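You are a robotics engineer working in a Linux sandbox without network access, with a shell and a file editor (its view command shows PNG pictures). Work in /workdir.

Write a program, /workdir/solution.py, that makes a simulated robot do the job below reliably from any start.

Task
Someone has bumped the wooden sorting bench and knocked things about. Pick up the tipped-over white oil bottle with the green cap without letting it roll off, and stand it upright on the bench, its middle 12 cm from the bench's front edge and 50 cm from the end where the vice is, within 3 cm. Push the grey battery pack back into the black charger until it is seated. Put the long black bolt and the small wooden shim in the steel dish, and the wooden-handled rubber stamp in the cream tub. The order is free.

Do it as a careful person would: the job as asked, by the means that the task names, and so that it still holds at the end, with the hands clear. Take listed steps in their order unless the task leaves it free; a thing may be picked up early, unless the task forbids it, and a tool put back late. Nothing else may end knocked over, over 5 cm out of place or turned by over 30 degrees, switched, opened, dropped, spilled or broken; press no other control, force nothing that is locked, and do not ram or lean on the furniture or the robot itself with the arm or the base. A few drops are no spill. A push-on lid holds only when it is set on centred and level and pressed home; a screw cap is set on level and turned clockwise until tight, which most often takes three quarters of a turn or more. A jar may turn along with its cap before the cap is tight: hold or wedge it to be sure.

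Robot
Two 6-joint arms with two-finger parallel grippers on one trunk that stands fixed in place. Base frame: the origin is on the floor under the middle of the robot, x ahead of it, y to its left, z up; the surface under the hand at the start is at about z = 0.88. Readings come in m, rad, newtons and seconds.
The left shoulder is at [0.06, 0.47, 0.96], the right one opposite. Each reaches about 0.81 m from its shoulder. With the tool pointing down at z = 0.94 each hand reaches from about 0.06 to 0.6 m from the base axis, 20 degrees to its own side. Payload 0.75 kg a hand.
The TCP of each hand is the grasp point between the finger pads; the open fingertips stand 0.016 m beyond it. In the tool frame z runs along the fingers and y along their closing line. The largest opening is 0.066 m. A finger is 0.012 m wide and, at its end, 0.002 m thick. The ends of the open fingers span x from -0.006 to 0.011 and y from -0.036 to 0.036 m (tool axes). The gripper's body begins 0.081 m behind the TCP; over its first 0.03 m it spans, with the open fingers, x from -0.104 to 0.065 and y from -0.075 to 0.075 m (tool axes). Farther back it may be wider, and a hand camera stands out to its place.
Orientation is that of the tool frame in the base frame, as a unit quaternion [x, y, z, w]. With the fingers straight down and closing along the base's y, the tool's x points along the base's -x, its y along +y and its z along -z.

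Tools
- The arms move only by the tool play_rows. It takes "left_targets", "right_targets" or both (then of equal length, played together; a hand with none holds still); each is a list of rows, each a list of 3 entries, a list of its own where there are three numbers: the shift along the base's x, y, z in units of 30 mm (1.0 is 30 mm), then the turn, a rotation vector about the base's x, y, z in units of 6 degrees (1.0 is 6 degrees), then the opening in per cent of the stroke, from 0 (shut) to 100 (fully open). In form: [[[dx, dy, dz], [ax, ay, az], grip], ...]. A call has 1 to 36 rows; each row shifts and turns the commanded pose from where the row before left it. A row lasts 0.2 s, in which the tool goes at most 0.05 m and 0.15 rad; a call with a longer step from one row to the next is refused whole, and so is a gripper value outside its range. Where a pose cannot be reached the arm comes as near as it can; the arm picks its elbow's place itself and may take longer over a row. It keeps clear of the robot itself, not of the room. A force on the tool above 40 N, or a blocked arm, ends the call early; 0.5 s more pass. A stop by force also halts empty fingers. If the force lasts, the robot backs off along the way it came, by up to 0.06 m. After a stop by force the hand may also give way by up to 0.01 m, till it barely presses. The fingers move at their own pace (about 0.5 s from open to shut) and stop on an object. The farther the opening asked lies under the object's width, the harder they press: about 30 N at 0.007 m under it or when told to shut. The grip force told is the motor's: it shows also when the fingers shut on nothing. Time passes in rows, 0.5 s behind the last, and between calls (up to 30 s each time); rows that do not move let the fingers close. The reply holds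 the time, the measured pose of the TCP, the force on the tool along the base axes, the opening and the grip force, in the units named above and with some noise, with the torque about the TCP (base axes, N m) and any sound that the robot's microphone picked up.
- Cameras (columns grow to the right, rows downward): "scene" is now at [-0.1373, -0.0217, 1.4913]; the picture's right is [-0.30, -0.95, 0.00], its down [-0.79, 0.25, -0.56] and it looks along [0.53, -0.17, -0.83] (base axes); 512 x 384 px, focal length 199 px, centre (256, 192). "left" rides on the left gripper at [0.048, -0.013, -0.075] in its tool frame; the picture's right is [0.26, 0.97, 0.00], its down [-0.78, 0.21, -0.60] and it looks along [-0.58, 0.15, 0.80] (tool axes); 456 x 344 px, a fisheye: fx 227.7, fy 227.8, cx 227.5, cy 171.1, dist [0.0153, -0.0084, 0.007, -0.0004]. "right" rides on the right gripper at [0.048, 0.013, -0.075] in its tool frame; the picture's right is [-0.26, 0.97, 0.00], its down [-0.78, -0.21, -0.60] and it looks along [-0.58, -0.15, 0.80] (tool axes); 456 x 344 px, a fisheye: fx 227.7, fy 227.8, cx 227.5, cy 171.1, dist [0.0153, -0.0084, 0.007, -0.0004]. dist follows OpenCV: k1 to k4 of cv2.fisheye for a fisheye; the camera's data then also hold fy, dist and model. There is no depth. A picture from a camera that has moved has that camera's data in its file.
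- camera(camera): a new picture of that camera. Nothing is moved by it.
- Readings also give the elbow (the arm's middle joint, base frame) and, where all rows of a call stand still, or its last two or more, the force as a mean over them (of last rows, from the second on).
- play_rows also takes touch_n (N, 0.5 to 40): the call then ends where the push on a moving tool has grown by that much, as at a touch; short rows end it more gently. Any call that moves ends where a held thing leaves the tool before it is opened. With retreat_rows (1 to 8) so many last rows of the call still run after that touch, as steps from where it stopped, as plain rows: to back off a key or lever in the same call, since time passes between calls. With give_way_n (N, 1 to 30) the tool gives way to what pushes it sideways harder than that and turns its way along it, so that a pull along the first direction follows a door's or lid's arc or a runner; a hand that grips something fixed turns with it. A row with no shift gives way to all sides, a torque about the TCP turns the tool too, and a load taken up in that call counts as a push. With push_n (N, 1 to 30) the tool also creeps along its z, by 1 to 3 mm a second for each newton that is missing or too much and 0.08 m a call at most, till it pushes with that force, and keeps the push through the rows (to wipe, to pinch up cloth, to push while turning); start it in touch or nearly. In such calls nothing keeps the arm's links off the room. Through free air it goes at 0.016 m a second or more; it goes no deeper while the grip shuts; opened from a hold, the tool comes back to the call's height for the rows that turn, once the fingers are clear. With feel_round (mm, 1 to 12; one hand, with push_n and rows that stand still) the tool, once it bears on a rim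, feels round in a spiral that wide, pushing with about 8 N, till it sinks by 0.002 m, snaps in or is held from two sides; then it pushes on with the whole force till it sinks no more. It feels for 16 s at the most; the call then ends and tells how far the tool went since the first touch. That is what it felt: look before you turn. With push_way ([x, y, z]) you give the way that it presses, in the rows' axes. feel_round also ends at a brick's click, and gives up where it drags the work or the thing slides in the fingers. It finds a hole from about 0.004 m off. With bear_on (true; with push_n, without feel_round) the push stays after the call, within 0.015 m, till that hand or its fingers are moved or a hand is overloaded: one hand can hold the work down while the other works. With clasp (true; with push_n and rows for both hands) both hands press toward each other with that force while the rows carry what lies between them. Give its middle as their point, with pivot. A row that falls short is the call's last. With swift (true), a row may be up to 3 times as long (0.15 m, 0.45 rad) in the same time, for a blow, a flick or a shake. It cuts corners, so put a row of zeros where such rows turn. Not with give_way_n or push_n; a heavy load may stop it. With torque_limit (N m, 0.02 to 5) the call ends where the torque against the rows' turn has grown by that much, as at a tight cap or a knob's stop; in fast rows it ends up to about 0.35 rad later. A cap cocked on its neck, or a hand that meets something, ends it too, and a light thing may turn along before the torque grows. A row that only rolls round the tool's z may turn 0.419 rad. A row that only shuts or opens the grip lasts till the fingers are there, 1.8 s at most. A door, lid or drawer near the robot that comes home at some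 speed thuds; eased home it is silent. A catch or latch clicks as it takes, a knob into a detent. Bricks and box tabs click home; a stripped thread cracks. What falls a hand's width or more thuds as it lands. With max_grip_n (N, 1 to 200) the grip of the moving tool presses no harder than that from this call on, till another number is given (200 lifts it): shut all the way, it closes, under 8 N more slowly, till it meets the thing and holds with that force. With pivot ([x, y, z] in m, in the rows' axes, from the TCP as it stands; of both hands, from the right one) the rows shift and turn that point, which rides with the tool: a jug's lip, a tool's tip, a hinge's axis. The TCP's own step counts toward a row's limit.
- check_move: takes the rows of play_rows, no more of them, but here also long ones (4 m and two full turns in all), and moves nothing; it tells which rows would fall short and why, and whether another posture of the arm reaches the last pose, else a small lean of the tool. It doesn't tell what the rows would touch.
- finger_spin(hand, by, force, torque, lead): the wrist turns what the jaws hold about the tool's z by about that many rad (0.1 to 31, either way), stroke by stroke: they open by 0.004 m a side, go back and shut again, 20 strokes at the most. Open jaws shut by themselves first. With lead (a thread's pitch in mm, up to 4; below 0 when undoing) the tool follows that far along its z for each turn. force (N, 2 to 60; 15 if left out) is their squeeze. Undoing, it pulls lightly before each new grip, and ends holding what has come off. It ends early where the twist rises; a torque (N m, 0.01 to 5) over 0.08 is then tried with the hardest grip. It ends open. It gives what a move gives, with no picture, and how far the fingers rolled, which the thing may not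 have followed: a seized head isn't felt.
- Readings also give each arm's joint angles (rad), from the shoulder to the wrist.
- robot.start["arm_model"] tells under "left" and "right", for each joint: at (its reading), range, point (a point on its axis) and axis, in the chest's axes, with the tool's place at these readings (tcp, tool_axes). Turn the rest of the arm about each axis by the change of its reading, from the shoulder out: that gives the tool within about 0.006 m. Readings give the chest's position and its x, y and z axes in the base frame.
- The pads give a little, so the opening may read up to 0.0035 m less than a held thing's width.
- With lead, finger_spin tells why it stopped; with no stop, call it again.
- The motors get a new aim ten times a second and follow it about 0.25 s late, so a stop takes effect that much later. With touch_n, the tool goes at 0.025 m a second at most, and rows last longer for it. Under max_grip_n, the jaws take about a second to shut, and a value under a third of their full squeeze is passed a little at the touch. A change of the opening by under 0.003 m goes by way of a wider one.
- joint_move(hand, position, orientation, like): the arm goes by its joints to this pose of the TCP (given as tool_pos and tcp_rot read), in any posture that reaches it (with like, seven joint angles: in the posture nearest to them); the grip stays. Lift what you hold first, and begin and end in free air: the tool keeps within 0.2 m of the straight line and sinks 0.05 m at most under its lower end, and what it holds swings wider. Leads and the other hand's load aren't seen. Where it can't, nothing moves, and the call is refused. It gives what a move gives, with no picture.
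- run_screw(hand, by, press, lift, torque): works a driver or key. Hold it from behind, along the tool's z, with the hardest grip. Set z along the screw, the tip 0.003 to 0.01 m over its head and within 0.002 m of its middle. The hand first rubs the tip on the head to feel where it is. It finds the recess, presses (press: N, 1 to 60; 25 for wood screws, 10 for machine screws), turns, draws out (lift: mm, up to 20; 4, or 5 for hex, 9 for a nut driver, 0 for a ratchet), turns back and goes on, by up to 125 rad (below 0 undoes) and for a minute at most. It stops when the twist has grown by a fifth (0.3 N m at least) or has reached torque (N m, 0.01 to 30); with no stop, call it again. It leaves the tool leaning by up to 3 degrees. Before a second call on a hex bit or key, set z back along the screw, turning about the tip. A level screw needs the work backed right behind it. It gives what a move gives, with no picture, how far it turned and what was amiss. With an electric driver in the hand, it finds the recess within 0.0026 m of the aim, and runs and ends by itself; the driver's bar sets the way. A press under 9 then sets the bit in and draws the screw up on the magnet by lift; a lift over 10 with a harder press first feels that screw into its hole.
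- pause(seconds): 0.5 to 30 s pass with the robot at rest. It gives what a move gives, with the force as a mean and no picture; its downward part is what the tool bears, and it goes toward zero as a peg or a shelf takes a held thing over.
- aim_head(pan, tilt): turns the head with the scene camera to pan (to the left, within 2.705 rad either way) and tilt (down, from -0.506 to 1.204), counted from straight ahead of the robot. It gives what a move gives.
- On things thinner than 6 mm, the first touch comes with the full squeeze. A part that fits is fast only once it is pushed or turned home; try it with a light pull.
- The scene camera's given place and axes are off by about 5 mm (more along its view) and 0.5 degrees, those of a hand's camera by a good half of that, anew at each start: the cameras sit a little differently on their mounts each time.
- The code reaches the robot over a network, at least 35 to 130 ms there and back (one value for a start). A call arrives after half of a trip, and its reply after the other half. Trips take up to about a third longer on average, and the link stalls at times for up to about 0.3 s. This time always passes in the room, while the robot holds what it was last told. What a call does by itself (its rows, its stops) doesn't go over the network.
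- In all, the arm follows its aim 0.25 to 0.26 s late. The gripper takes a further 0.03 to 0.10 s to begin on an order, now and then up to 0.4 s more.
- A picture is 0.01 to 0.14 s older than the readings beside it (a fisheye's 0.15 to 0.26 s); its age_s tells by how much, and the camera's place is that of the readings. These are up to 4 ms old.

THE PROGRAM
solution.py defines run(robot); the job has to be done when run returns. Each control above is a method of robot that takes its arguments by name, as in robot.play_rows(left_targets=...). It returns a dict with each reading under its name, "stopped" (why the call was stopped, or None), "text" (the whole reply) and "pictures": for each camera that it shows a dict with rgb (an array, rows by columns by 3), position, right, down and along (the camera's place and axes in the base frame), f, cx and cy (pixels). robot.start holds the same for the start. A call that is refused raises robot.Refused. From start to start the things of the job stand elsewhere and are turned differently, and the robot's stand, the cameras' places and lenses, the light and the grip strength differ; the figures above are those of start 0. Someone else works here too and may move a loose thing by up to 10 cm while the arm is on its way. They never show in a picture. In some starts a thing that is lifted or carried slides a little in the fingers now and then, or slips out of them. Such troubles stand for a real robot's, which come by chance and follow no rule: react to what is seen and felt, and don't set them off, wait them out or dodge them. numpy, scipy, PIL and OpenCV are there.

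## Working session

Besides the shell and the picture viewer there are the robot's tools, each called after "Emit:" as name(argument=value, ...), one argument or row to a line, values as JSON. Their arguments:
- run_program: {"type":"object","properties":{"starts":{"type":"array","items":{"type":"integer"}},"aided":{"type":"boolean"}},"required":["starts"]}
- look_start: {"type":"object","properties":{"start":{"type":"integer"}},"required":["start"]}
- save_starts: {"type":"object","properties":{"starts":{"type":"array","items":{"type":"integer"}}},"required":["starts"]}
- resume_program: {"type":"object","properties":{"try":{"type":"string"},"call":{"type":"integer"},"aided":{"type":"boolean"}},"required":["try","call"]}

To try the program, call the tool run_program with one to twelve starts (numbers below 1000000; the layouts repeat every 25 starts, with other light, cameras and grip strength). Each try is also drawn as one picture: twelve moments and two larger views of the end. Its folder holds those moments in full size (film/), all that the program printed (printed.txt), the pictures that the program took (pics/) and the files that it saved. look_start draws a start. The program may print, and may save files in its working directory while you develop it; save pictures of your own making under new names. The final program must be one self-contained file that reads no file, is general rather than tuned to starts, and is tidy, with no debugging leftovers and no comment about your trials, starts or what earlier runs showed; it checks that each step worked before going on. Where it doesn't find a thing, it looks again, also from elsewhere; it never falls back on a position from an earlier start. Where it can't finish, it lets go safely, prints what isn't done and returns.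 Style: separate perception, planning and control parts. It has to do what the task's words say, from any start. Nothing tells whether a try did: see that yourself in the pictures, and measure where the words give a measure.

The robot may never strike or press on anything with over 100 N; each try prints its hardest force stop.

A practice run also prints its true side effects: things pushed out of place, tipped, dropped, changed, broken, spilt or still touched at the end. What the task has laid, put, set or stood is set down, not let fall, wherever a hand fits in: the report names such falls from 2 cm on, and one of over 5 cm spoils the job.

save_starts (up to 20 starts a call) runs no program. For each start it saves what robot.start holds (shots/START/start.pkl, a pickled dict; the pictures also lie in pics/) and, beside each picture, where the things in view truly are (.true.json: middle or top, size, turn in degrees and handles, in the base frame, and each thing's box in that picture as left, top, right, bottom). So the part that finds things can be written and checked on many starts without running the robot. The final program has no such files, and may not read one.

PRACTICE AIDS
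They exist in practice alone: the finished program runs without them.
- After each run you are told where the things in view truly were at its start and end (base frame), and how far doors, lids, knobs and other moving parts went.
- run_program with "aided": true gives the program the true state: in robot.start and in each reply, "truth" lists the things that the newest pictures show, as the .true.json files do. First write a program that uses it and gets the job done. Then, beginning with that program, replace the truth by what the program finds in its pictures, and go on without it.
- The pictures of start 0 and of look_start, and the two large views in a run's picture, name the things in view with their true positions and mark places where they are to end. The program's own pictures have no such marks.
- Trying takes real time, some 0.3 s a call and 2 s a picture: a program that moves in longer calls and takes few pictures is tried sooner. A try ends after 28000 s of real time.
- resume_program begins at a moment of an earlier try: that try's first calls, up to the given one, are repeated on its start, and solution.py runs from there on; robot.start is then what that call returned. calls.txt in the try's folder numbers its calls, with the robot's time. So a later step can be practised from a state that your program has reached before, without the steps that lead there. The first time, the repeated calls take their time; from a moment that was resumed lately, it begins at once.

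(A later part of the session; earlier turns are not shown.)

```bash
cd /workdir; cat src/p0_head.py src/p1_geometry.py src/p2a_solids.py src/p2b_things.py
```

```text
"""Tidy the sorting bench: stand the oil bottle up, seat the battery, put three loose things away.

The file has five parts: geometry, models, perception, planning and control, and then the job.
Lengths are in metres and angles in radians unless a name says otherwise; poses are 4 x 4 matrices.
"""
import itertools
from collections import Counter
from copy import copy
from dataclasses import dataclass, replace

import cv2
import numpy as np
from scipy import fft
from scipy.spatial import ConvexHull
from scipy.spatial.transform import Rotation

cv2.setNumThreads(1)
# ======================================================================================
# Geometry
# ======================================================================================

X, Y, Z = 0, 1, 2
UP = np.array([0.0, 0.0, 1.0])


def turn(axis, angle):
    """Rotation matrices about a coordinate axis; the angle may be an array."""
    i, j = (axis + 1) % 3, (axis + 2) % 3
    R = np.zeros(np.shape(angle) + (3, 3))
    R[..., axis, axis] = 1
    R[..., i, i] = R[..., j, j] = np.cos(angle)
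    R[..., j, i] = np.sin(angle)
    R[..., i, j] = -np.sin(angle)
    return R


def pose(R=np.eye(3), p=(0, 0, 0)):
    R, p = np.asarray(R, float), np.asarray(p, float)
    T = np.zeros(np.broadcast_shapes(R.shape[:-2], p.shape[:-1]) + (4, 4))
    T[..., :3, :3], T[..., :3, 3], T[..., 3, 3] = R, p, 1
    return T


def inverse(T):
    R = np.swapaxes(T[..., :3, :3], -1, -2)
    return pose(R, -(R @ T[..., :3, 3:])[..., 0])


def apply(T, points):
    """Points (n, 3) as placed by one pose, or by each of a batch of poses."""
    points = np.asarray(points, float)
    if T.ndim == 2:
        return points @ T[:3, :3].T + T[:3, 3]
    return points @ np.swapaxes(T[..., :3, :3], -1, -2) + T[..., None, :3, 3]


def shifted(T, shift):
    return pose(T[..., :3, :3], T[..., :3, 3] + shift)


def nudged(T, step):
    """The pose shifted by step[:3] and turned about its own origin by the rotation vector step[3:]."""
    step = np.asarray(step, float)
    return pose(Rotation.from_rotvec(step[..., 3:]).as_matrix() @ T[..., :3, :3], T[..., :3, 3] + step[..., :3])


def difference(A, B):
    """The step that nudges B into A."""
    R = A[..., :3, :3] @ np.swapaxes(B[..., :3, :3], -1, -2)
    return np.concatenate([A[..., :3, 3] - B[..., :3, 3], Rotation.from_matrix(R).as_rotvec()], -1)


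def length(v):
    return np.linalg.norm(v, axis=-1)


def unit(v):
    return v / (length(v)[..., None] + 1e-12)


def attitude(heading, tilt, roll=0.0):
    """Tool axes for fingers that point down, leant outward by tilt and sideways by roll."""
    return turn(Z, heading) @ turn(Y, np.pi - np.asarray(tilt)) @ turn(X, roll)


def grid(*axes):
    """Every combination of the given values, as one flat array for each axis."""
    return [a.ravel() for a in np.meshgrid(*axes, indexing='ij')]


def disc(radius, spacing):
    """Level offsets on a grid, within a radius."""
    steps = np.arange(-(radius // spacing), radius // spacing + 1) * spacing
    offsets = np.c_[(*grid(steps, steps), np.zeros(len(steps) ** 2))]
    return offsets[length(offsets) <= radius + 1e-9]


def sample(image, pixels, blend=cv2.INTER_LINEAR):
    """Image values at the given pixels; zero outside the picture."""
    flat = np.asarray(pixels, np.float32).reshape(-1, 2)
    padded = np.pad(flat, ((0, -len(flat) % 1024 or 1024 * (len(flat) == 0)), (0, 0))).reshape(-1, 1024, 2)
    values = cv2.remap(image, padded, None, blend)
    return values.reshape((-1,) + image.shape[2:])[:len(flat)].reshape(pixels.shape[:-1] + image.shape[2:])


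class Kinematics:
    """One arm's joint readings, and where they truly put its tool and its camera.

    error holds what calibration finds: six joint offsets, then a nudge of the camera on its mount,
    then a nudge of the shoulder.
    """

    LOW = np.array([-3.05, -1.81, 0.20, -3.05, -1.83, -3.05])
    HIGH = np.array([3.05, 1.22, 3.10, 3.05, 2.19, 3.05])
    UPPER_ARM, FOREARM, HAND = np.array([0.06, 0, 0.3]), 0.3, 0.2
    ERROR_SPREAD = np.array([0.04, 0.02, 0.02, 0.06, 0.03, 0.06] + [0.003] * 3 + [0.005] * 3
                            + [0.003] * 3 + [0.005] * 3)

    def __init__(self, side, start):
        self.side = side
        self.sign = 1 if side == 'left' else -1
        self.shoulder = np.array([0.06, 0.47 * self.sign, 0.96])
        self.error = np.zeros(18)
        self.mount = inverse(self.nominal(self.read(start))) @ given_pose(start['pictures'][side])

    def read(self, reply):
        q = np.array(reply[self.side + '_joint angles'])[[0, 1, 3, 4, 5, 6]]
        return q * [-1, 1, 1, -1, 1, -1] if self.side == 'left' else q

    def links(self, q):
        """Elbow, wrist and tool pose, counted from the shoulder."""
        R = turn(Z, q[..., 0]) @ turn(Y, q[..., 1])
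        elbow = R @ self.UPPER_ARM
        R = R @ turn(Y, q[..., 2])
        wrist = elbow + self.FOREARM * R[..., Z]
        R = R @ turn(Z, q[..., 3]) @ turn(Y, q[..., 4]) @ turn(Z, q[..., 5])
        return elbow, wrist, pose(R, wrist + self.HAND * R[..., Z])

    def spine(self, q):
        """Centres and radii of spheres that hold the upper arm and the forearm."""
        q = q + self.error[:6]
        elbow, wrist, _ = self.links(q)
        knee = (turn(Z, q[..., 0]) @ turn(Y, q[..., 1]))[..., Z] * self.UPPER_ARM[Z]
        centres = np.concatenate([np.linspace(0.3 * knee, knee, 10, axis=-2),
                                  np.linspace(elbow, wrist, 13, axis=-2)], -2)
        return centres + self.shoulder, np.r_[[0.022] * 9, 0.03, [0.032] * 13]

    def base(self, error):
        return nudged(pose(p=self.shoulder), error[12:])

    def nominal(self, q):
        """The tool's pose as the robot itself reckons it."""
        return shifted(self.links(q)[2], self.shoulder)

    def tool(self, q, error=None):
        error = self.error if error is None else error
        return self.base(error) @ self.links(q + error[:6])[2]

    def lens(self, error=None):
        """The camera's pose in the tool frame."""
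        return nudged(self.mount, (self.error if error is None else error)[6:12])

    def camera(self, q, error=None):
        return self.tool(q, error) @ self.lens(error)

    def joints(self, T, reach=None):
        """Readings that bring the tool to T: NaN where it is out of reach.

        With reach, a wrist that would lie farther than that from the shoulder is drawn in instead.
        """
        T = inverse(self.base(self.error)) @ T
        R = T[..., :3, :3]
        wrist = T[..., :3, 3] - self.HAND * R[..., Z]
        out, up = np.hypot(wrist[..., X], wrist[..., Y]), wrist[..., Z]
        if reach is not None:
            out = np.minimum(out, np.sqrt(np.maximum(reach ** 2 - up ** 2, 0)))
        a, b, crank = length(self.UPPER_ARM), self.FOREARM, np.arctan2(*self.UPPER_ARM[[X, Z]])
        cosine = (out ** 2 + up ** 2 - a * a - b * b) / (2 * a * b)
        bend = np.arccos(np.clip(cosine, -1, 1))
        waist = np.arctan2(wrist[..., Y], wrist[..., X])
        shoulder = np.arctan2(out, up) - np.arctan2(b * np.sin(bend), a + b * np.cos(bend)) - crank
        M = np.swapaxes(turn(Z, waist) @ turn(Y, shoulder + bend + crank), -1, -2) @ R
        q = np.stack([waist, shoulder, bend + crank, np.arctan2(M[..., 1, 2], M[..., 0, 2]),
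                      np.arccos(np.clip(M[..., 2, 2], -1, 1)), np.arctan2(M[..., 2, 1], -M[..., 2, 0])], -1)
        return np.where((np.abs(cosine) <= 1)[..., None], q - self.error[:6], np.nan)

    def freedom(self, q):
        """How far a posture is from joint limits, a straight elbow and a straight wrist; below 0 it is unfit."""
        margins = np.concatenate([q - self.LOW - 0.08, self.HIGH - 0.08 - q, q[..., 2:3] - 0.42,
                                  q[..., 4:5] - 0.25, 2.55 - np.abs(q[..., 3:4])], -1)
        return np.nan_to_num(margins.min(-1), nan=-1.0)

    def ease(self, q):
        """As freedom, for postures in which the forearm need not be rolled far."""
        return np.minimum(self.freedom(q), np.nan_to_num(1.75 - np.abs(q[..., 3])))

    def bearing(self, point):
        return np.arctan2(point[..., Y] - self.shoulder[Y], point[..., X] - self.shoulder[X])


def given_pose(picture):
    """The camera pose that comes with a picture."""
    u, _, vt = np.linalg.svd(np.array([picture['right'], picture['down'], picture['along']], float).T)
    return pose(u @ vt, picture['position'])


class Camera:
    """A pinhole or fisheye lens at a pose."""

    def __init__(self, picture, place):
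        self.pose = place
        self.focal = np.array([picture['f'], picture.get('fy', picture['f'])], float)
        self.centre = np.array([picture['cx'], picture['cy']], float)
        self.fisheye = picture.get('dist')
        self.size = np.array(picture['rgb'].shape[1::-1])

    @property
    def position(self):
        return self.pose[:3, 3]

    def pixels(self, local):
        """Pixels of points given in the camera's own axes."""
        if self.fisheye is None:
            return local[..., :2] / np.maximum(local[..., 2:], 1e-6) * self.focal + self.centre
        off = np.hypot(local[..., 0], local[..., 1]) + 1e-12
        angle = np.arctan2(off, local[..., 2])
        stretch = 1 + angle ** 2 * np.polyval(self.fisheye[::-1], np.minimum(angle, 1.5) ** 2)
        return local[..., :2] * (angle * stretch / off)[..., None] * self.focal + self.centre

    def local(self, points):
        return (points - self.position) @ self.pose[:3, :3]

    def project(self, points):
        return self.pixels(self.local(points))
# ======================================================================================
# Models: the shapes of the things, of the bench's fittings and of the gripper
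# ======================================================================================

MM = 0.001
FAR = 0.06
MAX_GAP = 0.066
WOOD, WHITE, GREEN, ORANGE, OLIVE, BLACK, GREY, PLATE, CREAM, STEEL, SLATE, BLUE, RED, LABELLED, OTHER = range(15)


class Solid:
    """A profile swept round a core rectangle: a box, a rounded block, a bowl or a body of revolution.

    The profile runs from the bottom outward and up, as (distance from the core, height, material of the
    surface from there on). The first and the last point are closed by flat faces. All sizes are in mm.
    Distances leave out a bowl's floor, so that they tell the room between its walls.
    """

    SPACING = 5 * MM

    def __init__(self, core, profile, at=(0, 0), underside=None):
        self.core, self.at = np.array(core) * MM, np.array([*at, 0]) * MM
        self.profile = np.array([p[:2] for p in profile]) * MM
        self.materials = [profile[0][2] if underside is None else underside] + [p[2] for p in profile]
        self.corner = np.array([-FAR, self.profile[:, 1].min() - FAR])
        outline = np.vstack([[-1, self.profile[0, 1]], self.profile, [-1, self.profile[-1, 1]]])
        if self.profile[-1, 1] < self.profile[:, 1].max():
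            outline[[0, -1]] = self.profile[[0, -1]] - [0, 1]
        out, up = (np.arange(low, high + FAR, MM) for low, high in zip(self.corner, self.profile.max(0)))
        cells = np.stack(np.meshgrid(out, up), -1)
        nearest, inside = np.full(cells.shape[:2], FAR), np.zeros(cells.shape[:2], bool)
        for a, b in zip(outline, outline[1:]):
            along = np.clip((cells - a) @ (b - a) / ((b - a) @ (b - a)), 0, 1)
            nearest = np.minimum(nearest, length(cells - a - along[..., None] * (b - a)))
            if a[1] != b[1]:
                crossing = a[0] + (cells[..., 1] - a[1]) * (b[0] - a[0]) / (b[1] - a[1])
                inside ^= ((a[1] > cells[..., 1]) != (b[1] > cells[..., 1])) & (cells[..., 0] < crossing)
        self.table = (np.where(inside, -nearest, nearest) - FAR).astype(np.float32)

    def distance(self, points):
        """Signed distance to the surface, up to FAR."""
        dx, dy = (np.abs(points[..., i] - self.at[i]) - self.core[i] for i in (X, Y))
        out = np.hypot(np.maximum(dx, 0), np.maximum(dy, 0)) + np.clip(np.maximum(dx, dy), -FAR + MM, 0)
        return sample(self.table, (np.stack([out, points[..., Z] - self.at[Z]], -1) - self.corner) / MM) + FAR

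    def moved(self, shift):
        twin = copy(self)
        twin.at = self.at + shift
        return twin

    def _ring(self):
        """Points round the core and the outward direction at each."""
        steps = int(np.clip(self.profile[:, 0].max() / 0.003 + 2, 2, 12))
        corners = self.core * [[1, 1], [-1, 1], [-1, -1], [1, -1], [1, 1]]
        ring = []
        for k, (here, ahead) in enumerate(zip(corners, corners[1:])):
            ring += [[*here, (k + i / steps) * np.pi / 2] for i in range(steps)]
            count = int(np.ceil(length(ahead - here) / self.SPACING))
            ring += [[*(here + (ahead - here) * i / count), (k + 1) * np.pi / 2] for i in range(count)]
        ring = np.array(ring)
        return ring[:, :2], np.c_[np.cos(ring[:, 2]), np.sin(ring[:, 2])]

    def mesh(self):
        """Vertices (levels, ring, 3), and the material of the band above each level."""
        knots = np.vstack([[0, self.profile[0, 1], 0], np.c_[self.profile, np.ones(len(self.profile))],
                           [0, self.profile[-1, 1], 0]])
        levels, materials = [], []
        for a, b, material in zip(knots, knots[1:], self.materials):
            count = int(np.ceil(length((b - a) * [1, 1, self.core.max()]) / self.SPACING))
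            levels += list(np.linspace(a, b, count, endpoint=False))
            materials += [material] * count
        out, up, scale = np.array(levels + [knots[-1]]).T[:, :, None, None]
        core, outward = self._ring()
        flat = scale * core + out * outward
        return np.concatenate([flat, np.broadcast_to(up, flat.shape[:2] + (1,))], -1) + self.at, np.array(materials)


def block(x, y, z):
    """A box between the given bounds, in mm."""
    return Solid([np.ptp(x) / 2 - 1, np.ptp(y) / 2 - 1], [(1, z[0], OTHER), (1, z[1], OTHER)], (np.mean(x), np.mean(y)))


def patch(half, at, height, around, material):
    """A flat rectangle of another material on a top face, in mm."""
    return Solid(np.subtract(half, 1), [(3.5, height - 0.6, around), (1, height, material)], at)


class Shape:
    """Solids that make up one body."""

    def __init__(self, *solids):
        self.solids = solids
        reach = [np.r_[s.core + s.profile[:, 0].max(), 0] for s in solids]
        low = np.min([s.at - r + UP * s.profile[:, 1].min() for s, r in zip(solids, reach)], 0)
        high = np.max([s.at + r + UP * s.profile[:, 1].max() for s, r in zip(solids, reach)], 0)
        self.middle, self.half = (low + high) / 2, (high - low) / 2

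    def distance(self, points):
        return np.min([solid.distance(points) for solid in self.solids], 0)


class Model(Shape):
    """A thing of the job: a shape with the faces and edges by which it is recognised.

    rests are the ways it can lie, as (axis, degrees) from upright; symmetry tells how many times it looks
    the same in a turn about its own z (0: always); marks are flat patches and recesses that only show;
    wobble is how far it may lean from a rest.
    """

    def __init__(self, *solids, marks=(), rests=((X, 0),), symmetry=1, wobble=0.015):
        super().__init__(*solids)
        self.marks, self.symmetry = marks, symmetry
        faces, edges = zip(*[self._features(*solid.mesh()) for solid in solids + tuple(marks)])
        faces, edges = np.vstack(faces), np.vstack(edges)
        faces = faces[(self.distance(faces[:, :3]) > -0.4 * MM) & (faces[:, 6] > 1e-8)]
        for mark in marks:
            faces = faces[(mark.distance(faces[:, :3]) > MM) | (faces[:, 7] == mark.materials[-1])]
        edges = edges[(self.distance(edges[:, :3]) > -0.4 * MM) & (length(edges[:, 3:6]) > 0.3 * MM)]
        self.face_points, self.face_normals, self.face_areas = faces[:, :3], faces[:, 3:6], faces[:, 6]
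        self.face_materials = faces[:, 7].astype(int)
        self.edge_points, self.edge_ways = edges[:, :3], edges[:, 3:6]
        self.edge_normals, self.edge_inward = edges[:, 6:12].reshape(-1, 2, 3), edges[:, 12:18].reshape(-1, 2, 3)
        self.edge_materials = edges[:, 18:].astype(int)
        ridge = (self.edge_normals.prod(1).sum(-1) < 0.6) & \
                ((self.edge_inward[:, 0] * self.edge_normals[:, 1]).sum(-1) < 0)
        self.edge_marked = ridge | (edges[:, 18] != edges[:, 19])
        vertices = np.vstack([solid.mesh()[0].reshape(-1, 3) for solid in solids])
        hull = ConvexHull(vertices)
        self.hull, self.walls = vertices[hull.vertices], np.unique(hull.equations.round(4), axis=0)
        self.points = thinned(vertices, 4 * MM)
        self.rests = [self.resting(turn(axis, np.radians(angle))) for axis, angle in rests]
        self.tallest = max(apply(rest, self.hull)[:, Z].max() for rest in self.rests)
        self.hollow = self.distance(self.middle[None])[0] > 0.01
        self.slender = np.median(self.half) < 0.3 * self.half.max()
        self.unrest = np.diag(1 / np.array([0.02, 0.02, wobble * 0.05, wobble, wobble, 0.4]) ** 2)

    def apart(self, A, B):
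        """How far the thing's points lie from each other in two poses, counting what looks the same as the same."""
        corners = self.middle + np.vstack([np.diag(self.half), -np.diag(self.half)])
        if not self.symmetry:
            corners = corners[[2, 5]]
        twins = pose(turn(Z, np.linspace(0, 2 * np.pi, self.symmetry or 1, endpoint=False)))
        return length(apply(A @ twins, corners) - apply(B, corners)).max(-1).min()

    def resting(self, R):
        """The pose with these axes that stands on z = 0 with its middle over the origin."""
        return pose(R, [*-(R @ self.middle)[:2], -(self.hull @ R[Z]).min()])

    @staticmethod
    def _features(v, materials):
        ahead = np.roll(v, -1, 1)
        centres = (v[:-1] + v[1:] + ahead[:-1] + ahead[1:]) / 4
        areas = np.cross(ahead[1:] - v[:-1], v[1:] - ahead[:-1]) / 2
        kinds = np.broadcast_to(materials[:, None, None], centres.shape[:2] + (1,))
        face = np.concatenate([centres, unit(areas), length(areas)[..., None], kinds], -1)

        def edges(a, b, f, g):
            middle = (a + b) / 2
            return np.concatenate([middle, b - a, f[..., 3:6], g[..., 3:6], f[..., :3] - middle, g[..., :3] - middle,
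                                   f[..., 7:], g[..., 7:]], -1).reshape(-1, 20)

        return face.reshape(-1, 8), np.vstack([edges(v[1:-1], ahead[1:-1], face[:-1], face[1:]),
                                               edges(v[:-1], v[1:], np.roll(face, 1, 1), face)])


def thinned(points, spacing):
    """The outermost point in each cell of a grid."""
    points = points[np.argsort(-length(points - points.mean(0)))]
    return points[np.unique(np.round(points / spacing).astype(int), axis=0, return_index=True)[1]]


def box_points(a, b, spacing):
    """Points on the faces of the body between two rectangles, each (x from, x to, y from, y to, z) in mm."""
    a, b = np.array(a) * MM, np.array(b) * MM
    points = []
    for x0, x1, y0, y1, z in np.linspace(a, b, int(abs(b[4] - a[4]) / spacing) + 2):
        x, y = grid(np.linspace(x0, x1, int((x1 - x0) / spacing) + 2),
                    np.linspace(y0, y1, int((y1 - y0) / spacing) + 2))
        on_face = np.isin(x, [x0, x1]) | np.isin(y, [y0, y1]) | (z in (a[4], b[4]))
        points.append(np.c_[x, y, np.full(len(x), z)][on_face])
    return np.vstack(points)


class Gripper:
    """The gripper in its tool frame. A finger's y counts from its pad."""

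    FINGER = [(-1, 9, 0, 2.5, 16), (-8, 12.5, 0.5, 9, 0), (-21, 20, 4, 23, -30), (-29, 30, 6, 27, -48),
              (-23, 23, 6.5, 28, -60), (-23, 23, 6.5, 28, -73)]
    BODY = [((-24, 24, -76, 76, -73), (-24, 24, -76, 76, -98)), ((-42, 20, -22, 22, -87), (-42, 20, -22, 22, -133)),
            ((-106, -90, -27, 27, -97), (-116, -42, -27, 27, -120)),
            ((-116, -42, -27, 27, -120), (-80, -42, -27, 27, -135)),
            ((-25, 25, -28, 28, -133), (-25, 25, -28, 28, -225))]
    CAMERA = ((24, 65, 0, 28, -71), (24, 65, 0, 28, -93))
    PAD = np.array([3, 0, 6]) * MM
    BETWEEN = np.c_[(*grid(np.arange(-6.0, 13, 3), [0], np.arange(-20, 17, 3)),)] * MM
    SIGHT = unit(PAD - np.array([48, 0, -75]) * MM)
    BODY_MARGIN = 5 * MM

    sections = [box_points(a, b, 5 * MM if a[4] > -20 else 9 * MM) for a, b in zip(FINGER, FINGER[1:])]
    body = np.vstack([box_points(a, b, 14 * MM) for a, b in BODY])

    @classmethod
    def fingers(cls, gap):
        """The convex sections of both fingers."""
        return [(section + [0, gap / 2, 0]) * [1, side, 1] for section in cls.sections for side in (1, -1)]

    @classmethod
    def lowest(cls, tools, gap):
        """The height of the fingers' lowest point in each of the given tool poses."""
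        corners = np.array([(x, side * (y + gap / 2 / MM), z) for x0, x1, y0, y1, z in cls.FINGER
                            for x in (x0, x1) for y in (y0, y1) for side in (1, -1)]) * MM
        return (tools[..., Z, :3] @ corners.T).min(-1) + tools[..., Z, 3]

    @classmethod
    def points(cls, kin, gap):
        """Points on the whole gripper, and the extra room that each should keep."""
        fingers = np.vstack(cls.fingers(gap))
        body = np.vstack([cls.body, box_points(*cls.CAMERA, 10 * MM) * [1, -kin.sign, 1]])
        return np.vstack([fingers, body]), np.r_[np.zeros(len(fingers)), np.full(len(body), cls.BODY_MARGIN)]


def clear_pixels(camera, lens, gap, load=None):
    """The pixels of a hand camera that show the room: inside the lens's circle, beside the fingers and their load."""
    mask = np.zeros(camera.size[::-1], np.uint8)
    cv2.circle(mask, tuple(camera.centre.astype(int)), 246, 1, -1)
    mask[[0, -1]] = mask[:, [0, -1]] = 0
    for section in Gripper.fingers(gap) + ([] if load is None else [load]):
        pixels = camera.pixels(apply(inverse(lens), section))
        cv2.fillConvexPoly(mask, cv2.convexHull(np.round(pixels).astype(np.int32)), 0)
    return cv2.erode(mask, np.ones((7, 7)))
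MODELS = {
    'bottle': Model(Solid((0, 0), [(19, 0, WHITE), (22.8, 2.5, WHITE), (22.8, 65.3, GREEN), (22.8, 75.1, WHITE),
                                   (22.8, 80.2, WHITE), (18, 88.7, WHITE), (8.7, 103.7, WHITE), (8.7, 107.8, GREEN),
                                   (11.7, 110.4, GREEN), (11.7, 126.1, GREEN)]),
                    rests=[(X, 0), (X, 90)], symmetry=0),
    'stamp': Model(Solid((28, 11.2), [(0.6, 0, RED), (0.6, 2.4, ORANGE), (2.5, 2.8, LABELLED), (2.5, 16, ORANGE),
                                      (1, 17.5, ORANGE)]),
                   Solid((0, 0), [(8.6, 17, ORANGE), (7.6, 27, ORANGE), (7.5, 37, ORANGE), (12.4, 49, ORANGE),
                                  (15.6, 58, ORANGE), (15.4, 65, ORANGE), (11.2, 72, ORANGE), (5, 75.8, ORANGE)]),
                   rests=[(X, 0), (X, 88), (Y, 108)], symmetry=2),
    'shim': Model(Solid((58.4, 5.4), [(0.5, 0, OLIVE), (0.5, 19.6, OLIVE)]), rests=[(X, 0), (X, 90)], symmetry=2),
    'bolt': Model(Solid((0, 0), [(6, 0, BLACK), (6, 4.4, BLACK), (2.7, 4.4, BLACK), (2.7, 59.4, BLACK)]),
                  rests=[(X, 93.4)], symmetry=0),
    'battery': Model(Solid((10.9, 9.5), [(2.8, 0, BLACK), (2.8, 24, BLACK)]),
                     Solid((6.9, 4.3), [(11.8, 23.8, BLACK), (15.9, 29.4, BLACK), (17.9, 38.6, GREY), (18.6, 45, GREY),
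                                        (17.6, 50.1, GREY), (14, 52.2, PLATE)]),
                     rests=[(X, 0), (X, 180), (X, 90), (Y, 90)], symmetry=2),
    'charger': Model(Solid((32.8, 56), [(5.5, 0, SLATE), (6.5, 42.5, SLATE), (2.3, 47.2, SLATE)]),
                     marks=[patch((28.2, 12.1), (0, -40.3), 47.2, SLATE, BLUE),
                            patch((16, 14.1), (0, 20), 47.2, SLATE, BLACK)],
                     rests=[(X, 0), (Y, 91), (Y, -91)], wobble=0.08),
    'tub': Model(Solid((22.4, 27.4), [(15.7, 0, CREAM), (18.8, 5.9, CREAM), (18.8, 58.5, CREAM), (17.3, 58.5, CREAM),
                                      (15, 4, CREAM)]), symmetry=2),
    'dish': Model(Solid((0, 0), [(60, 0, OTHER), (66, 8, OTHER), (72.5, 38, OTHER), (74.5, 40.5, STEEL),
                                 (70.5, 40.5, STEEL), (66, 20, STEEL), (61, 14, STEEL)]), symmetry=0),
}

# The battery's foot in the charger's frame when it is seated, and how deep the socket is.
SEAT, SOCKET_DEPTH = np.array([0, 20, 20.2]) * MM, 27 * MM
# The things that hold others, and how high their floors are.
FLOORS = {'dish': 14 * MM, 'tub': 4 * MM, 'charger': SEAT[Z]}
MODELS['loaded charger'] = Model(*MODELS['charger'].solids, *[solid.moved(SEAT) for solid in MODELS['battery'].solids],
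                                 marks=MODELS['charger'].marks[:1], rests=[(X, 0), (Y, 91), (Y, -91)], wobble=0.08)

# What is built on the bench, in mm in the bench frame: x inward from the front edge, y along it from the vice's end.
FITTINGS = [Shape(block(*bounds)) for bounds in [
    ((-10, 138), (-210, -50), (0, 25)),  # foot of the vice
    ((-90, 108), (-200, -60), (-40, 125)),  # vice
    ((460, 620), (-415, 0), (0, 320)),  # drawer cabinet
    ((515, 620), (-1500, -490), (0, 110)),  # cable trunking
    ((480, 520), (-625, -575), (15, 90)),  # the charger's plug
    ((208, 432), (-940, -760), (0, 20)),  # scale
    ((20, 175), (-1090, -965), (0, 20)),  # ink pad
    ((60, 620), (-1500, -1085), (0, 200)),  # motor test rig
    ((610, 680), (-1500, 400), (0, 700)),  # wall
]]


class World:
    """The bench, the poses of the things on it, and the last known middles of those that have gone missing."""

    def __init__(self, bench):
        self.bench = bench
        self.poses, self.lost = {}, {}

    def bodies(self, without=()):
        return [(shape, self.bench) for shape in FITTINGS] + \
               [(MODELS[name], place) for name, place in self.poses.items() if name not in without]

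    def changed(self, name, place):
        """A copy in which a thing lies elsewhere, or is gone if place is None."""
        world = World(self.bench)
        world.poses = {other: known for other, known in {**self.poses, name: place}.items() if known is not None}
        return world

    def middle(self, name):
        return apply(self.poses[name], MODELS[name].middle)

    def holder(self, name, place):
        """The holder within whose outline the middle or the foot of a thing lies at this place, or None."""
        for holder in FLOORS:
            if holder in self.poses and name not in FLOORS:
                points = apply(inverse(self.poses[holder]) @ place, [MODELS[name].middle, np.zeros(3)])
                walls = MODELS[holder].walls
                if (points @ walls[:, :3].T + walls[:, 3]).max(1).min() < -2 * MM:
                    return holder
        return None

    def distance(self, points, without=(), within=0.035):
        """From each point to the nearest body; FAR where that is not within the given range."""
        flat = np.ascontiguousarray(points.reshape(-1, 3).T, np.float32)
        nearest = np.full(flat.shape[1], FAR, np.float32)
        for shape, place in self.bodies(without):
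            middle, half = apply(place, shape.middle), np.abs(place[:3, :3]) @ shape.half + within
            near = np.flatnonzero(flat[Z] < middle[Z] + half[Z])
            for axis in (Y, X):
                near = near[np.abs(flat[axis, near] - middle[axis]) < half[axis]]
            if len(near):
                nearest[near] = np.minimum(nearest[near], shape.distance(apply(inverse(place), flat[:, near].T)))
        return nearest.reshape(points.shape[:-1])

    def clearance(self, poses, points, without=()):
        """The least free space round a thing's points in each of many poses."""
        flat, points = poses.reshape(-1, 4, 4), thinned(points, 8 * MM)
        parts = [self.distance(apply(part, points), without).min(-1)
                 for part in np.array_split(flat, len(flat) // 300 + 1)]
        return np.concatenate(parts).reshape(poses.shape[:-2])

    def room(self, kin, q, gap, load=None, floor=0.0, stride=1):
        """The least free space round the arm in each posture.

        load is a carried thing's points in the tool frame. The bench counts as lying floor higher than it does
        for the fingers and the load, and at its true height for the rest. A stride makes the test rough and quick.
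        """
        q = np.atleast_2d(q)
        if len(q) > 200:
            return np.concatenate([self.room(kin, part, gap, load, floor, stride)
                                   for part in np.array_split(q, len(q) // 200 + 1)])
        points, extra = Gripper.points(kin, gap)
        if load is not None:
            points, extra = np.vstack([points, load]), np.r_[extra, np.zeros(len(load))]
        points, extra = apply(kin.tool(q), points[::stride]), extra[::stride]
        above = points[..., Z] - BENCH_Z - np.where(extra > 0, max(floor, 0), floor)
        hand = (np.minimum(self.distance(points), above) - extra).min(1)
        centres, radii = kin.spine(q)
        return np.minimum(hand, (self.distance(centres, within=FAR) - radii).min(1))
```

```bash
cd /workdir; cat src/p3a_calibration.py
```

```text
# ======================================================================================
# Perception: pictures, calibration and the bench
# ======================================================================================

BENCH_Z = 0.88
WOOD_RGB = np.array([190, 160, 132], np.float32)

# Each material's log_colour where the bench shows as WOOD_RGB: lit, shaded, and the spread of brightness,
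# warmth and tint.
COLOURS = {
    WOOD: ((5.24, 0.157, 0.167), (5.02, 0.171, 0.190), (0.07, 0.013, 0.016)),
    WHITE: ((5.48, 0.010, 0.035), (4.90, 0.095, 0.120), (0.11, 0.024, 0.024)),
    GREEN: ((4.80, -0.45, 0.270), (4.30, -0.40, 0.260), (0.16, 0.075, 0.140)),
    ORANGE: ((4.95, 0.245, 0.350), (4.30, 0.340, 0.460), (0.13, 0.035, 0.045)),
    OLIVE: ((4.85, 0.135, 0.188), (4.00, 0.215, 0.275), (0.09, 0.019, 0.019)),
    BLACK: ((3.90, 0.130, 0.110), (2.90, 0.030, -0.02), (0.28, 0.095, 0.065)),
    GREY: ((5.05, -0.015, -0.05), (4.45, 0.070, 0.055), (0.19, 0.024, 0.021)),
    PLATE: ((5.10, 0.015, -0.05), (4.55, 0.015, -0.055), (0.16, 0.018, 0.020)),
    CREAM: ((5.00, 0.060, 0.110), (4.15, 0.100, 0.150), (0.15, 0.026, 0.022)),
    STEEL: ((5.15, 0.020, 0.045), (4.35, 0.025, 0.050), (0.16, 0.020, 0.022)),
    SLATE: ((4.35, -0.035, -0.115), (3.75, 0.110, 0.040), (0.21, 0.042, 0.028)),
    BLUE: ((5.15, -0.07, -0.250), (4.40, -0.26, -0.690), (0.16, 0.050, 0.075)),
    RED: ((4.30, 0.620, 0.120), (3.40, 0.660, 0.150), (0.18, 0.090, 0.050)),
}
# What else a picture may show, and how often: the bench lit and in shadow, grey things, and anything at all.
BACKDROP = [(2.0, COLOURS[WOOD]), (0.25, ((4.95, 0.174, 0.193), (4.55, 0.180, 0.195), (0.11, 0.018, 0.018))),
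            (0.2, ((5.2, 0.04, 0.05), (4.5, 0.04, 0.02), (0.3, 0.07, 0.05))),
            (0.2, ((5.0, 0.05, 0.05), (3.6, 0.05, 0.05), (0.6, 0.25, 0.25)))]


def log_colour(rgb):
    """Per pixel: log brightness, log red over green and log green over blue."""
    c = np.log(rgb.astype(np.float32) + 8)
    return np.stack([c.mean(-1), c[..., 0] - c[..., 1], c[..., 1] - c[..., 2]], -1)


class Palette:
    """A table of how likely each colour is to be each material rather than backdrop, from 0 to 255."""

    LOW, STEP, SIZE = np.array([2.1, -0.8, -0.9]), np.array([0.07, 0.014, 0.014]), (56, 96, 112)

    def __init__(self):
        colours = (np.stack(grid(*map(np.arange, self.SIZE))).T * self.STEP + self.LOW).astype(np.float32)
        backdrop = sum(share * self._density(colours, *colour) for share, colour in BACKDROP)
        self.table = np.zeros((OTHER + 1, len(colours)), np.uint8)
        for material, colour in COLOURS.items():
            self.table[material] = 255 / (1 + backdrop / self._density(colours, *colour))
        self.table[LABELLED] = self.table[[ORANGE, WHITE]].max(0)

    @staticmethod
    def _density(colours, lit, shaded, spread):
        axes = np.array([[1, 0, 0], [0, 0.5, -1], [0, 0.5, 1]]) / spread
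        off, way = (colours - np.float32(lit)) @ np.float32(axes), np.float32(np.subtract(shaded, lit) @ axes)
        off -= np.clip(off @ way / (way @ way), 0, 1)[:, None] * way
        return (1 + np.einsum('ij,ij->i', off, off) / 8) ** -5.5 / (np.prod(spread) * (1 + length(way) / 2.5))

    def entries(self, levelled):
        """Each pixel's place in the table."""
        cells = np.round((log_colour(cv2.GaussianBlur(levelled, (0, 0), 0.7)) - self.LOW) / self.STEP).astype(int)
        return np.ravel_multi_index(np.moveaxis(cells, -1, 0), self.SIZE, 'clip').astype(np.float32)


PALETTE = Palette()


def wood_colour(rgb, earlier=()):
    """The bench's colour among the given pixels, or as in the camera's earlier pictures if there is little of it.

    A camera keeps its cast, so the hue is that of the earlier pictures; in the first ones it is the warmest common hue.
    """
    colour, usual = log_colour(rgb), np.median(earlier, 0) if len(earlier) else WOOD_RGB
    bright = colour[colour[:, 0] > 4.2]
    if len(bright) < 1500:
        return usual
    hue = np.quantile(bright[:, 1:], 0.8, axis=0) if len(earlier) < 5 else log_colour(usual)[1:]
    alike = bright[length(bright[:, 1:] - hue) < 0.05]
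    if len(alike) < 1200:
        return usual
    return np.median(rgb[length((colour - np.median(alike, 0)) / [0.4, 0.08, 0.08]) < 1.5], 0)


def wood_mask(levelled):
    """Bare bench in a picture that is levelled to show it as WOOD_RGB."""
    off = log_colour(cv2.GaussianBlur(levelled, (0, 0), 1.0)) - log_colour(WOOD_RGB)
    mask = (length(off[..., 1:]) < 0.10) & (np.abs(off[..., 0]) < 0.5)
    _, labels, stats, _ = cv2.connectedComponentsWithStats((~mask).astype(np.uint8))
    stain = (stats[labels, cv2.CC_STAT_AREA] < 120) & (off[..., 0] > -0.1)
    return (mask | stain).astype(np.uint8)


class View(Camera):
    """A hand camera's picture with the posture that it was taken in, levelled by the colour of the bench."""

    def __init__(self, picture, kin, q, gap, earlier_woods):
        super().__init__(picture, kin.camera(q))
        self.kin, self.q, self.gap, self.rgb = kin, q, gap, picture['rgb']
        self.clear = clear_pixels(self, kin.lens(), gap)
        self.wood_rgb = wood_colour(self.rgb[self.clear > 0][::4], earlier_woods)
        self.levelled = self.rgb * (WOOD_RGB / self.wood_rgb).astype(np.float32)
        self.wood = cv2.erode(wood_mask(self.levelled) & self.clear, np.ones((5, 5)))
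        self.entries = PALETTE.entries(self.levelled)

    @property
    def tool(self):
        return self.pose @ inverse(self.kin.lens())

    def hide(self, load):
        """Leave out the pixels that show a carried thing, given as points in the tool frame."""
        self.clear = clear_pixels(self, self.kin.lens(), self.gap, load)
        self.wood = self.wood & self.clear

    def colours(self, pixels):
        return sample(self.entries, pixels, cv2.INTER_NEAREST).astype(np.int32)

    def likeness(self, pixels, materials):
        """How much the picture looks like the given materials at the given pixels, from 0 to 1."""
        return PALETTE.table[materials, self.colours(pixels)] / np.float32(255)


class Grain:
    """The wood grain of the bench top, seen from above at 1 mm a cell, and where it is known."""

    CELL, HALF_PATCH, HALF_SPAN = 0.001, 24, 400

    def __init__(self, corner, texture, weight):
        self.corner, self.texture, self.weight = np.array(corner), texture, weight

    @classmethod
    def of(cls, view):
        ahead = view.position[:2] + 0.2 * view.pose[:2, Z]
        corner = np.round(ahead / cls.CELL).astype(int) - cls.HALF_SPAN
        span = 2 * cls.HALF_SPAN
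        cells = np.stack(grid(*[np.arange(1.5, span, 4)] * 2), -1).reshape(span // 4, span // 4, 2)
        points = cls.points(cells + corner)
        pixels = cv2.resize(view.project(points).astype(np.float32), (span, span))
        footprint = length(points - view.position) ** 2 / (view.position[Z] - BENCH_Z) / view.focal[0]
        footprint = cv2.resize(footprint.astype(np.float32), (span, span))
        seen = (cv2.remap(view.wood, pixels, None, cv2.INTER_NEAREST) > 0) & (footprint < 0.0035)
        shade = cv2.remap(np.log(view.rgb[..., 1:].mean(-1, dtype=np.float32) + 5), pixels, None, cv2.INTER_LINEAR)
        mask = seen.astype(np.float32)
        fine, coarse = (cv2.GaussianBlur(shade * mask, (0, 0), s) / (cv2.GaussianBlur(mask, (0, 0), s) + 1e-4)
                        for s in (1.0, 5.0))
        j, i, width, height = cv2.boundingRect(seen.astype(np.uint8))
        window = np.s_[i:i + height, j:j + width]
        weight = mask / np.maximum(footprint / cls.CELL, 1) ** 3
        return cls(corner + [i, j], (np.clip(fine - coarse, -0.06, 0.06) * mask)[window].copy(), weight[window].copy())

    @classmethod
    def merged(cls, grains):
        low = np.min([g.corner for g in grains], 0)
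        size = np.max([g.corner + g.texture.shape for g in grains], 0) - low
        texture, weight = np.zeros((2, *size), np.float32)
        for g in grains:
            (i, j), (h, w) = g.corner - low, g.texture.shape
            texture[i:i + h, j:j + w] += g.texture * g.weight
            weight[i:i + h, j:j + w] += g.weight
        return cls(low, texture / (weight + 1e-6), weight)

    @classmethod
    def points(cls, cells):
        return np.concatenate([cells * cls.CELL, np.full(cells.shape[:-1] + (1,), BENCH_Z)], -1)

    def cut(self, layer, corner, shape):
        """The part of a layer that starts at another corner; zero where it is unknown."""
        shift = np.c_[np.eye(2), (self.corner - corner)[::-1]]
        return cv2.warpAffine(layer, shift, tuple(shape[::-1]), flags=cv2.INTER_NEAREST)

    def overlap(self, other):
        if not self.texture.size or not other.texture.size:
            return np.zeros(self.texture.shape, bool)
        return (self.weight > 0) & (other.cut(other.weight, self.corner, self.weight.shape) > 0)

    def match(self, other, reach):
        """Places of the same patches of grain in this map and in the other, sought within reach cells."""
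        none, h = (np.zeros((0, 3)),) * 2, self.HALF_PATCH
        both = self.overlap(other)
        if both.sum() < 8 * h * h:
            return none
        filled = cv2.blur(both.astype(np.float32), (2 * h, 2 * h))[h:-h:h, h:-h:h] > 0.8
        middles = np.argwhere(filled) * h + h
        theirs = other.cut(other.texture, self.corner - reach, np.add(both.shape, 2 * reach))
        pairs = []
        for i, j in middles[::len(middles) // 60 + 1]:
            score = cv2.matchTemplate(theirs[i - h:i + h + 2 * reach, j - h:j + h + 2 * reach],
                                      self.texture[i - h:i + h, j - h:j + h], cv2.TM_CCOEFF_NORMED)
            _, best, _, (b, a) = cv2.minMaxLoc(score)
            if best > 0.55 and 0 < min(a, b) and max(a, b) < 2 * reach:
                pairs.append([i, j, i + a - reach + peak(score[a - 1:a + 2, b]),
                              j + b - reach + peak(score[a, b - 1:b + 2])])
        if len(pairs) < 5:
            return none
        pairs = np.array(pairs) - 0.5
        _, agree = cv2.estimateAffine2D(pairs[:, :2].copy(), pairs[:, 2:].copy(),
                                        ransacReprojThreshold=3.5 if reach > 12 else 1.5)
        if agree is None or agree.sum() < max(5, 0.4 * len(pairs)):
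            return none
        pairs = pairs[agree[:, 0] > 0]
        return self.points(pairs[:, :2] + self.corner), self.points(pairs[:, 2:] + self.corner)


def peak(three):
    """Where a parabola through three neighbouring values peaks, counted from the middle one."""
    return 0.5 * (three[2] - three[0]) / (2 * three[1] - three[0] - three[2] + 1e-12)


def on_bench(place, rays):
    """Where rays of a camera meet the bench, and how those points move when the camera is nudged."""
    way = rays @ place[:3, :3].T
    arm = way * ((BENCH_Z - place[Z, 3]) / way[:, Z:])
    along = np.eye(3)[:2] - (way[:, :2] / way[:, Z:])[:, :, None] * UP
    return (place[:3, 3] + arm)[:, :2], np.concatenate([along, np.cross(arm[:, None], along)], -1)


class Calibration:
    """Finds both arms' errors, and each picture's true pose, from the grain that pictures share."""

    PLAY = np.array([0.0005] * 3 + [0.002] * 3)
    MATCH_SPREAD = 0.0005

    def __init__(self, kinematics):
        self.kinematics = list(kinematics)
        self.map = None

    def solve(self, views):
        """Adjust everything together; returns the share of each arm's views that are tied to others."""
        for reach in (36, 14, 5):
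            grains = [Grain.of(view) for view in views]
            links = self._links(views, grains, reach)
            for tolerance in np.geomspace(max(reach / 2, 2), 2, 8):
                self._step(views, links, tolerance)
        tied = {i for link in links for i in link[:2]}
        if tied:
            self.map = Grain.merged([Grain.of(views[i]) for i in tied])
        return min(np.mean([i in tied for i, view in enumerate(views) if view.kin is kin]) for kin in self.kinematics)

    @staticmethod
    def _links(views, grains, reach):
        shared = np.zeros((len(views),) * 2)
        for i, j in itertools.combinations(range(len(views)), 2):
            shared[i, j] = shared[j, i] = grains[i].overlap(grains[j]).sum()
        links = []
        for i, j in sorted({(min(i, j), max(i, j)) for i in range(len(views)) for j in np.argsort(-shared[i])[:6]}):
            here, there = grains[i].match(grains[j], reach) if i != j else ((), ())
            if len(here):
                links.append((i, j, views[i].local(here), views[j].local(there)))
        return links

    def _step(self, views, links, tolerance):
        """One robust Gauss-Newton step on the views' poses and the arms' errors."""
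        count = 6 * len(views) + 18 * len(self.kinematics)
        normal, gradient = np.zeros((count, count)), np.zeros(count)

        def add(columns, slope, miss):
            normal[np.ix_(columns, columns)] += slope.T @ slope
            gradient[columns] += slope.T @ miss

        for i, j, rays_i, rays_j in links:
            (a, slope_a), (b, slope_b) = on_bench(views[i].pose, rays_i), on_bench(views[j].pose, rays_j)
            weight = self._weight(a - b, tolerance)
            add(np.r_[6 * i:6 * i + 6, 6 * j:6 * j + 6],
                (np.concatenate([slope_a, -slope_b], -1) * weight[..., None]).reshape(-1, 12),
                ((a - b) * weight).ravel())
        blocks = [6 * len(views) + 18 * k + np.arange(18) for k in range(len(self.kinematics))]
        for kin, block in zip(self.kinematics, blocks):
            own = [i for i, view in enumerate(views) if view.kin is kin]
            q = np.array([views[i].q for i in own])
            expected = kin.camera(q)
            slopes = np.stack([difference(kin.camera(q, kin.error + 1e-5 * e), expected)
                               for e in np.eye(18)], -1) / 1e-5
            for i, place, slope in zip(own, expected, slopes):
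                add(np.r_[6 * i:6 * i + 6, block], np.c_[np.eye(6), -slope] / self.PLAY[:, None],
                    difference(views[i].pose, place) / self.PLAY)
            add(block, np.diag(1 / kin.ERROR_SPREAD), kin.error / kin.ERROR_SPREAD)
        step = -np.linalg.solve(normal, gradient)
        for i, view in enumerate(views):
            view.pose = nudged(view.pose, step[6 * i:6 * i + 6])
        for kin, block in zip(self.kinematics, blocks):
            kin.error = kin.error + step[block]

    def _weight(self, miss, tolerance):
        return 1 / np.hypot(self.MATCH_SPREAD, length(miss) / tolerance)[:, None]

    def register(self, view):
        """Correct a later picture's pose against the grain of the first ones."""
        expected = view.pose
        here, there = Grain.of(view).match(self.map, 10)
        rays, stiffness = view.local(here), np.diag(1 / (2 * self.PLAY) ** 2)
        for tolerance in (8, 4, 2, 2) if len(here) else ():
            spots, slope = on_bench(view.pose, rays)
            weight = self._weight(spots - there[:, :2], tolerance)
            slope, miss = (slope * weight[..., None]).reshape(-1, 6), ((spots - there[:, :2]) * weight).ravel()
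            view.pose = nudged(view.pose, -np.linalg.solve(slope.T @ slope + stiffness, slope.T @ miss
                                                           + stiffness @ difference(view.pose, expected)))
        return len(here)


def rough_bench(picture):
    """The bench frame from the head camera: at the front corner by the vice, x inward; None if not seen."""
    x, y = np.arange(0.05, 1.1, 0.005), np.arange(-1.0, 1.0, 0.005)
    points = np.stack(np.broadcast_arrays(x[:, None], y, BENCH_Z), -1)
    rgb = sample(picture['rgb'], Camera(picture, given_pose(picture)).project(points))
    levelled = rgb * (WOOD_RGB / wood_colour(rgb.reshape(-1, 3)))
    wood = cv2.morphologyEx(wood_mask(levelled), cv2.MORPH_OPEN, np.ones((3, 3)))
    if not wood.any():
        return None
    _, labels, stats, _ = cv2.connectedComponentsWithStats(wood)
    top = labels == 1 + np.argmax(stats[1:, cv2.CC_STAT_AREA])
    front = np.median(x[top.argmax(0)[top.any(0)]])
    rows = top[(x > front + 0.18) & (x < front + 0.42) & top.any(1)]
    if len(rows) < 10:
        return None
    return pose(p=[front, np.median(y[::-1][rows[:, ::-1].argmax(1)]), BENCH_Z])


def edge_points(views, bench, starts, outward):
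    """Where the wood ends along scan lines across an edge (bench frame), as seen from the bench's side of it."""
    steps = np.arange(-0.07, 0.07, 0.001)
    lines = starts[:, None] + steps[:, None] * outward
    found = []
    for view in views:
        pixels = view.project(apply(bench, lines))
        wood, clear = sample(view.wood, pixels) > 0, sample(view.clear, pixels) > 0
        eye = apply(inverse(bench), view.position)
        for line, on, visible in zip(lines, wood, clear):
            last = len(on) - 1 - on[::-1].argmax()
            if 10 < last < len(on) - 25 and on[last - 10:last].all() and visible[last:last + 25].all():
                spot = line[last]
                if (spot - eye) @ outward > 0.005 and length(spot - eye) < 0.55:
                    found.append(spot + outward * 2.5 * length(spot - eye) / view.focal[0])
    return np.array(found).reshape(-1, 3)


def measure_bench(views, bench):
    """The bench frame from calibrated hand pictures; None where they don't show both edges."""
    along = np.arange(-1.0, -0.24, 0.01)
    front = edge_points(views, bench, along[:, None] * [0, 1, 0], np.array([-1.0, 0, 0]))
    across = np.arange(0.18, 0.44, 0.01)
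    end = edge_points(views, bench, across[:, None] * [1, 0, 0], np.array([0, 1.0, 0]))
    if len(front) < 20 or len(end) < 6:
        return None
    slopes, offsets = grid(np.arange(-0.06, 0.061, 0.004), np.arange(-0.07, 0.07, 0.002))
    close = np.abs(front[:, X] - slopes[:, None] * (front[:, Y] + 0.6) - offsets[:, None]) < 0.004
    front = front[close[close.sum(1).argmax()]]
    slope, offset = np.polyfit(front[:, Y], front[:, X], 1)
    side = np.median(end[:, Y] + slope * end[:, X])
    return bench @ pose(turn(Z, -slope), [offset + slope * side, side - slope * offset, 0])
```

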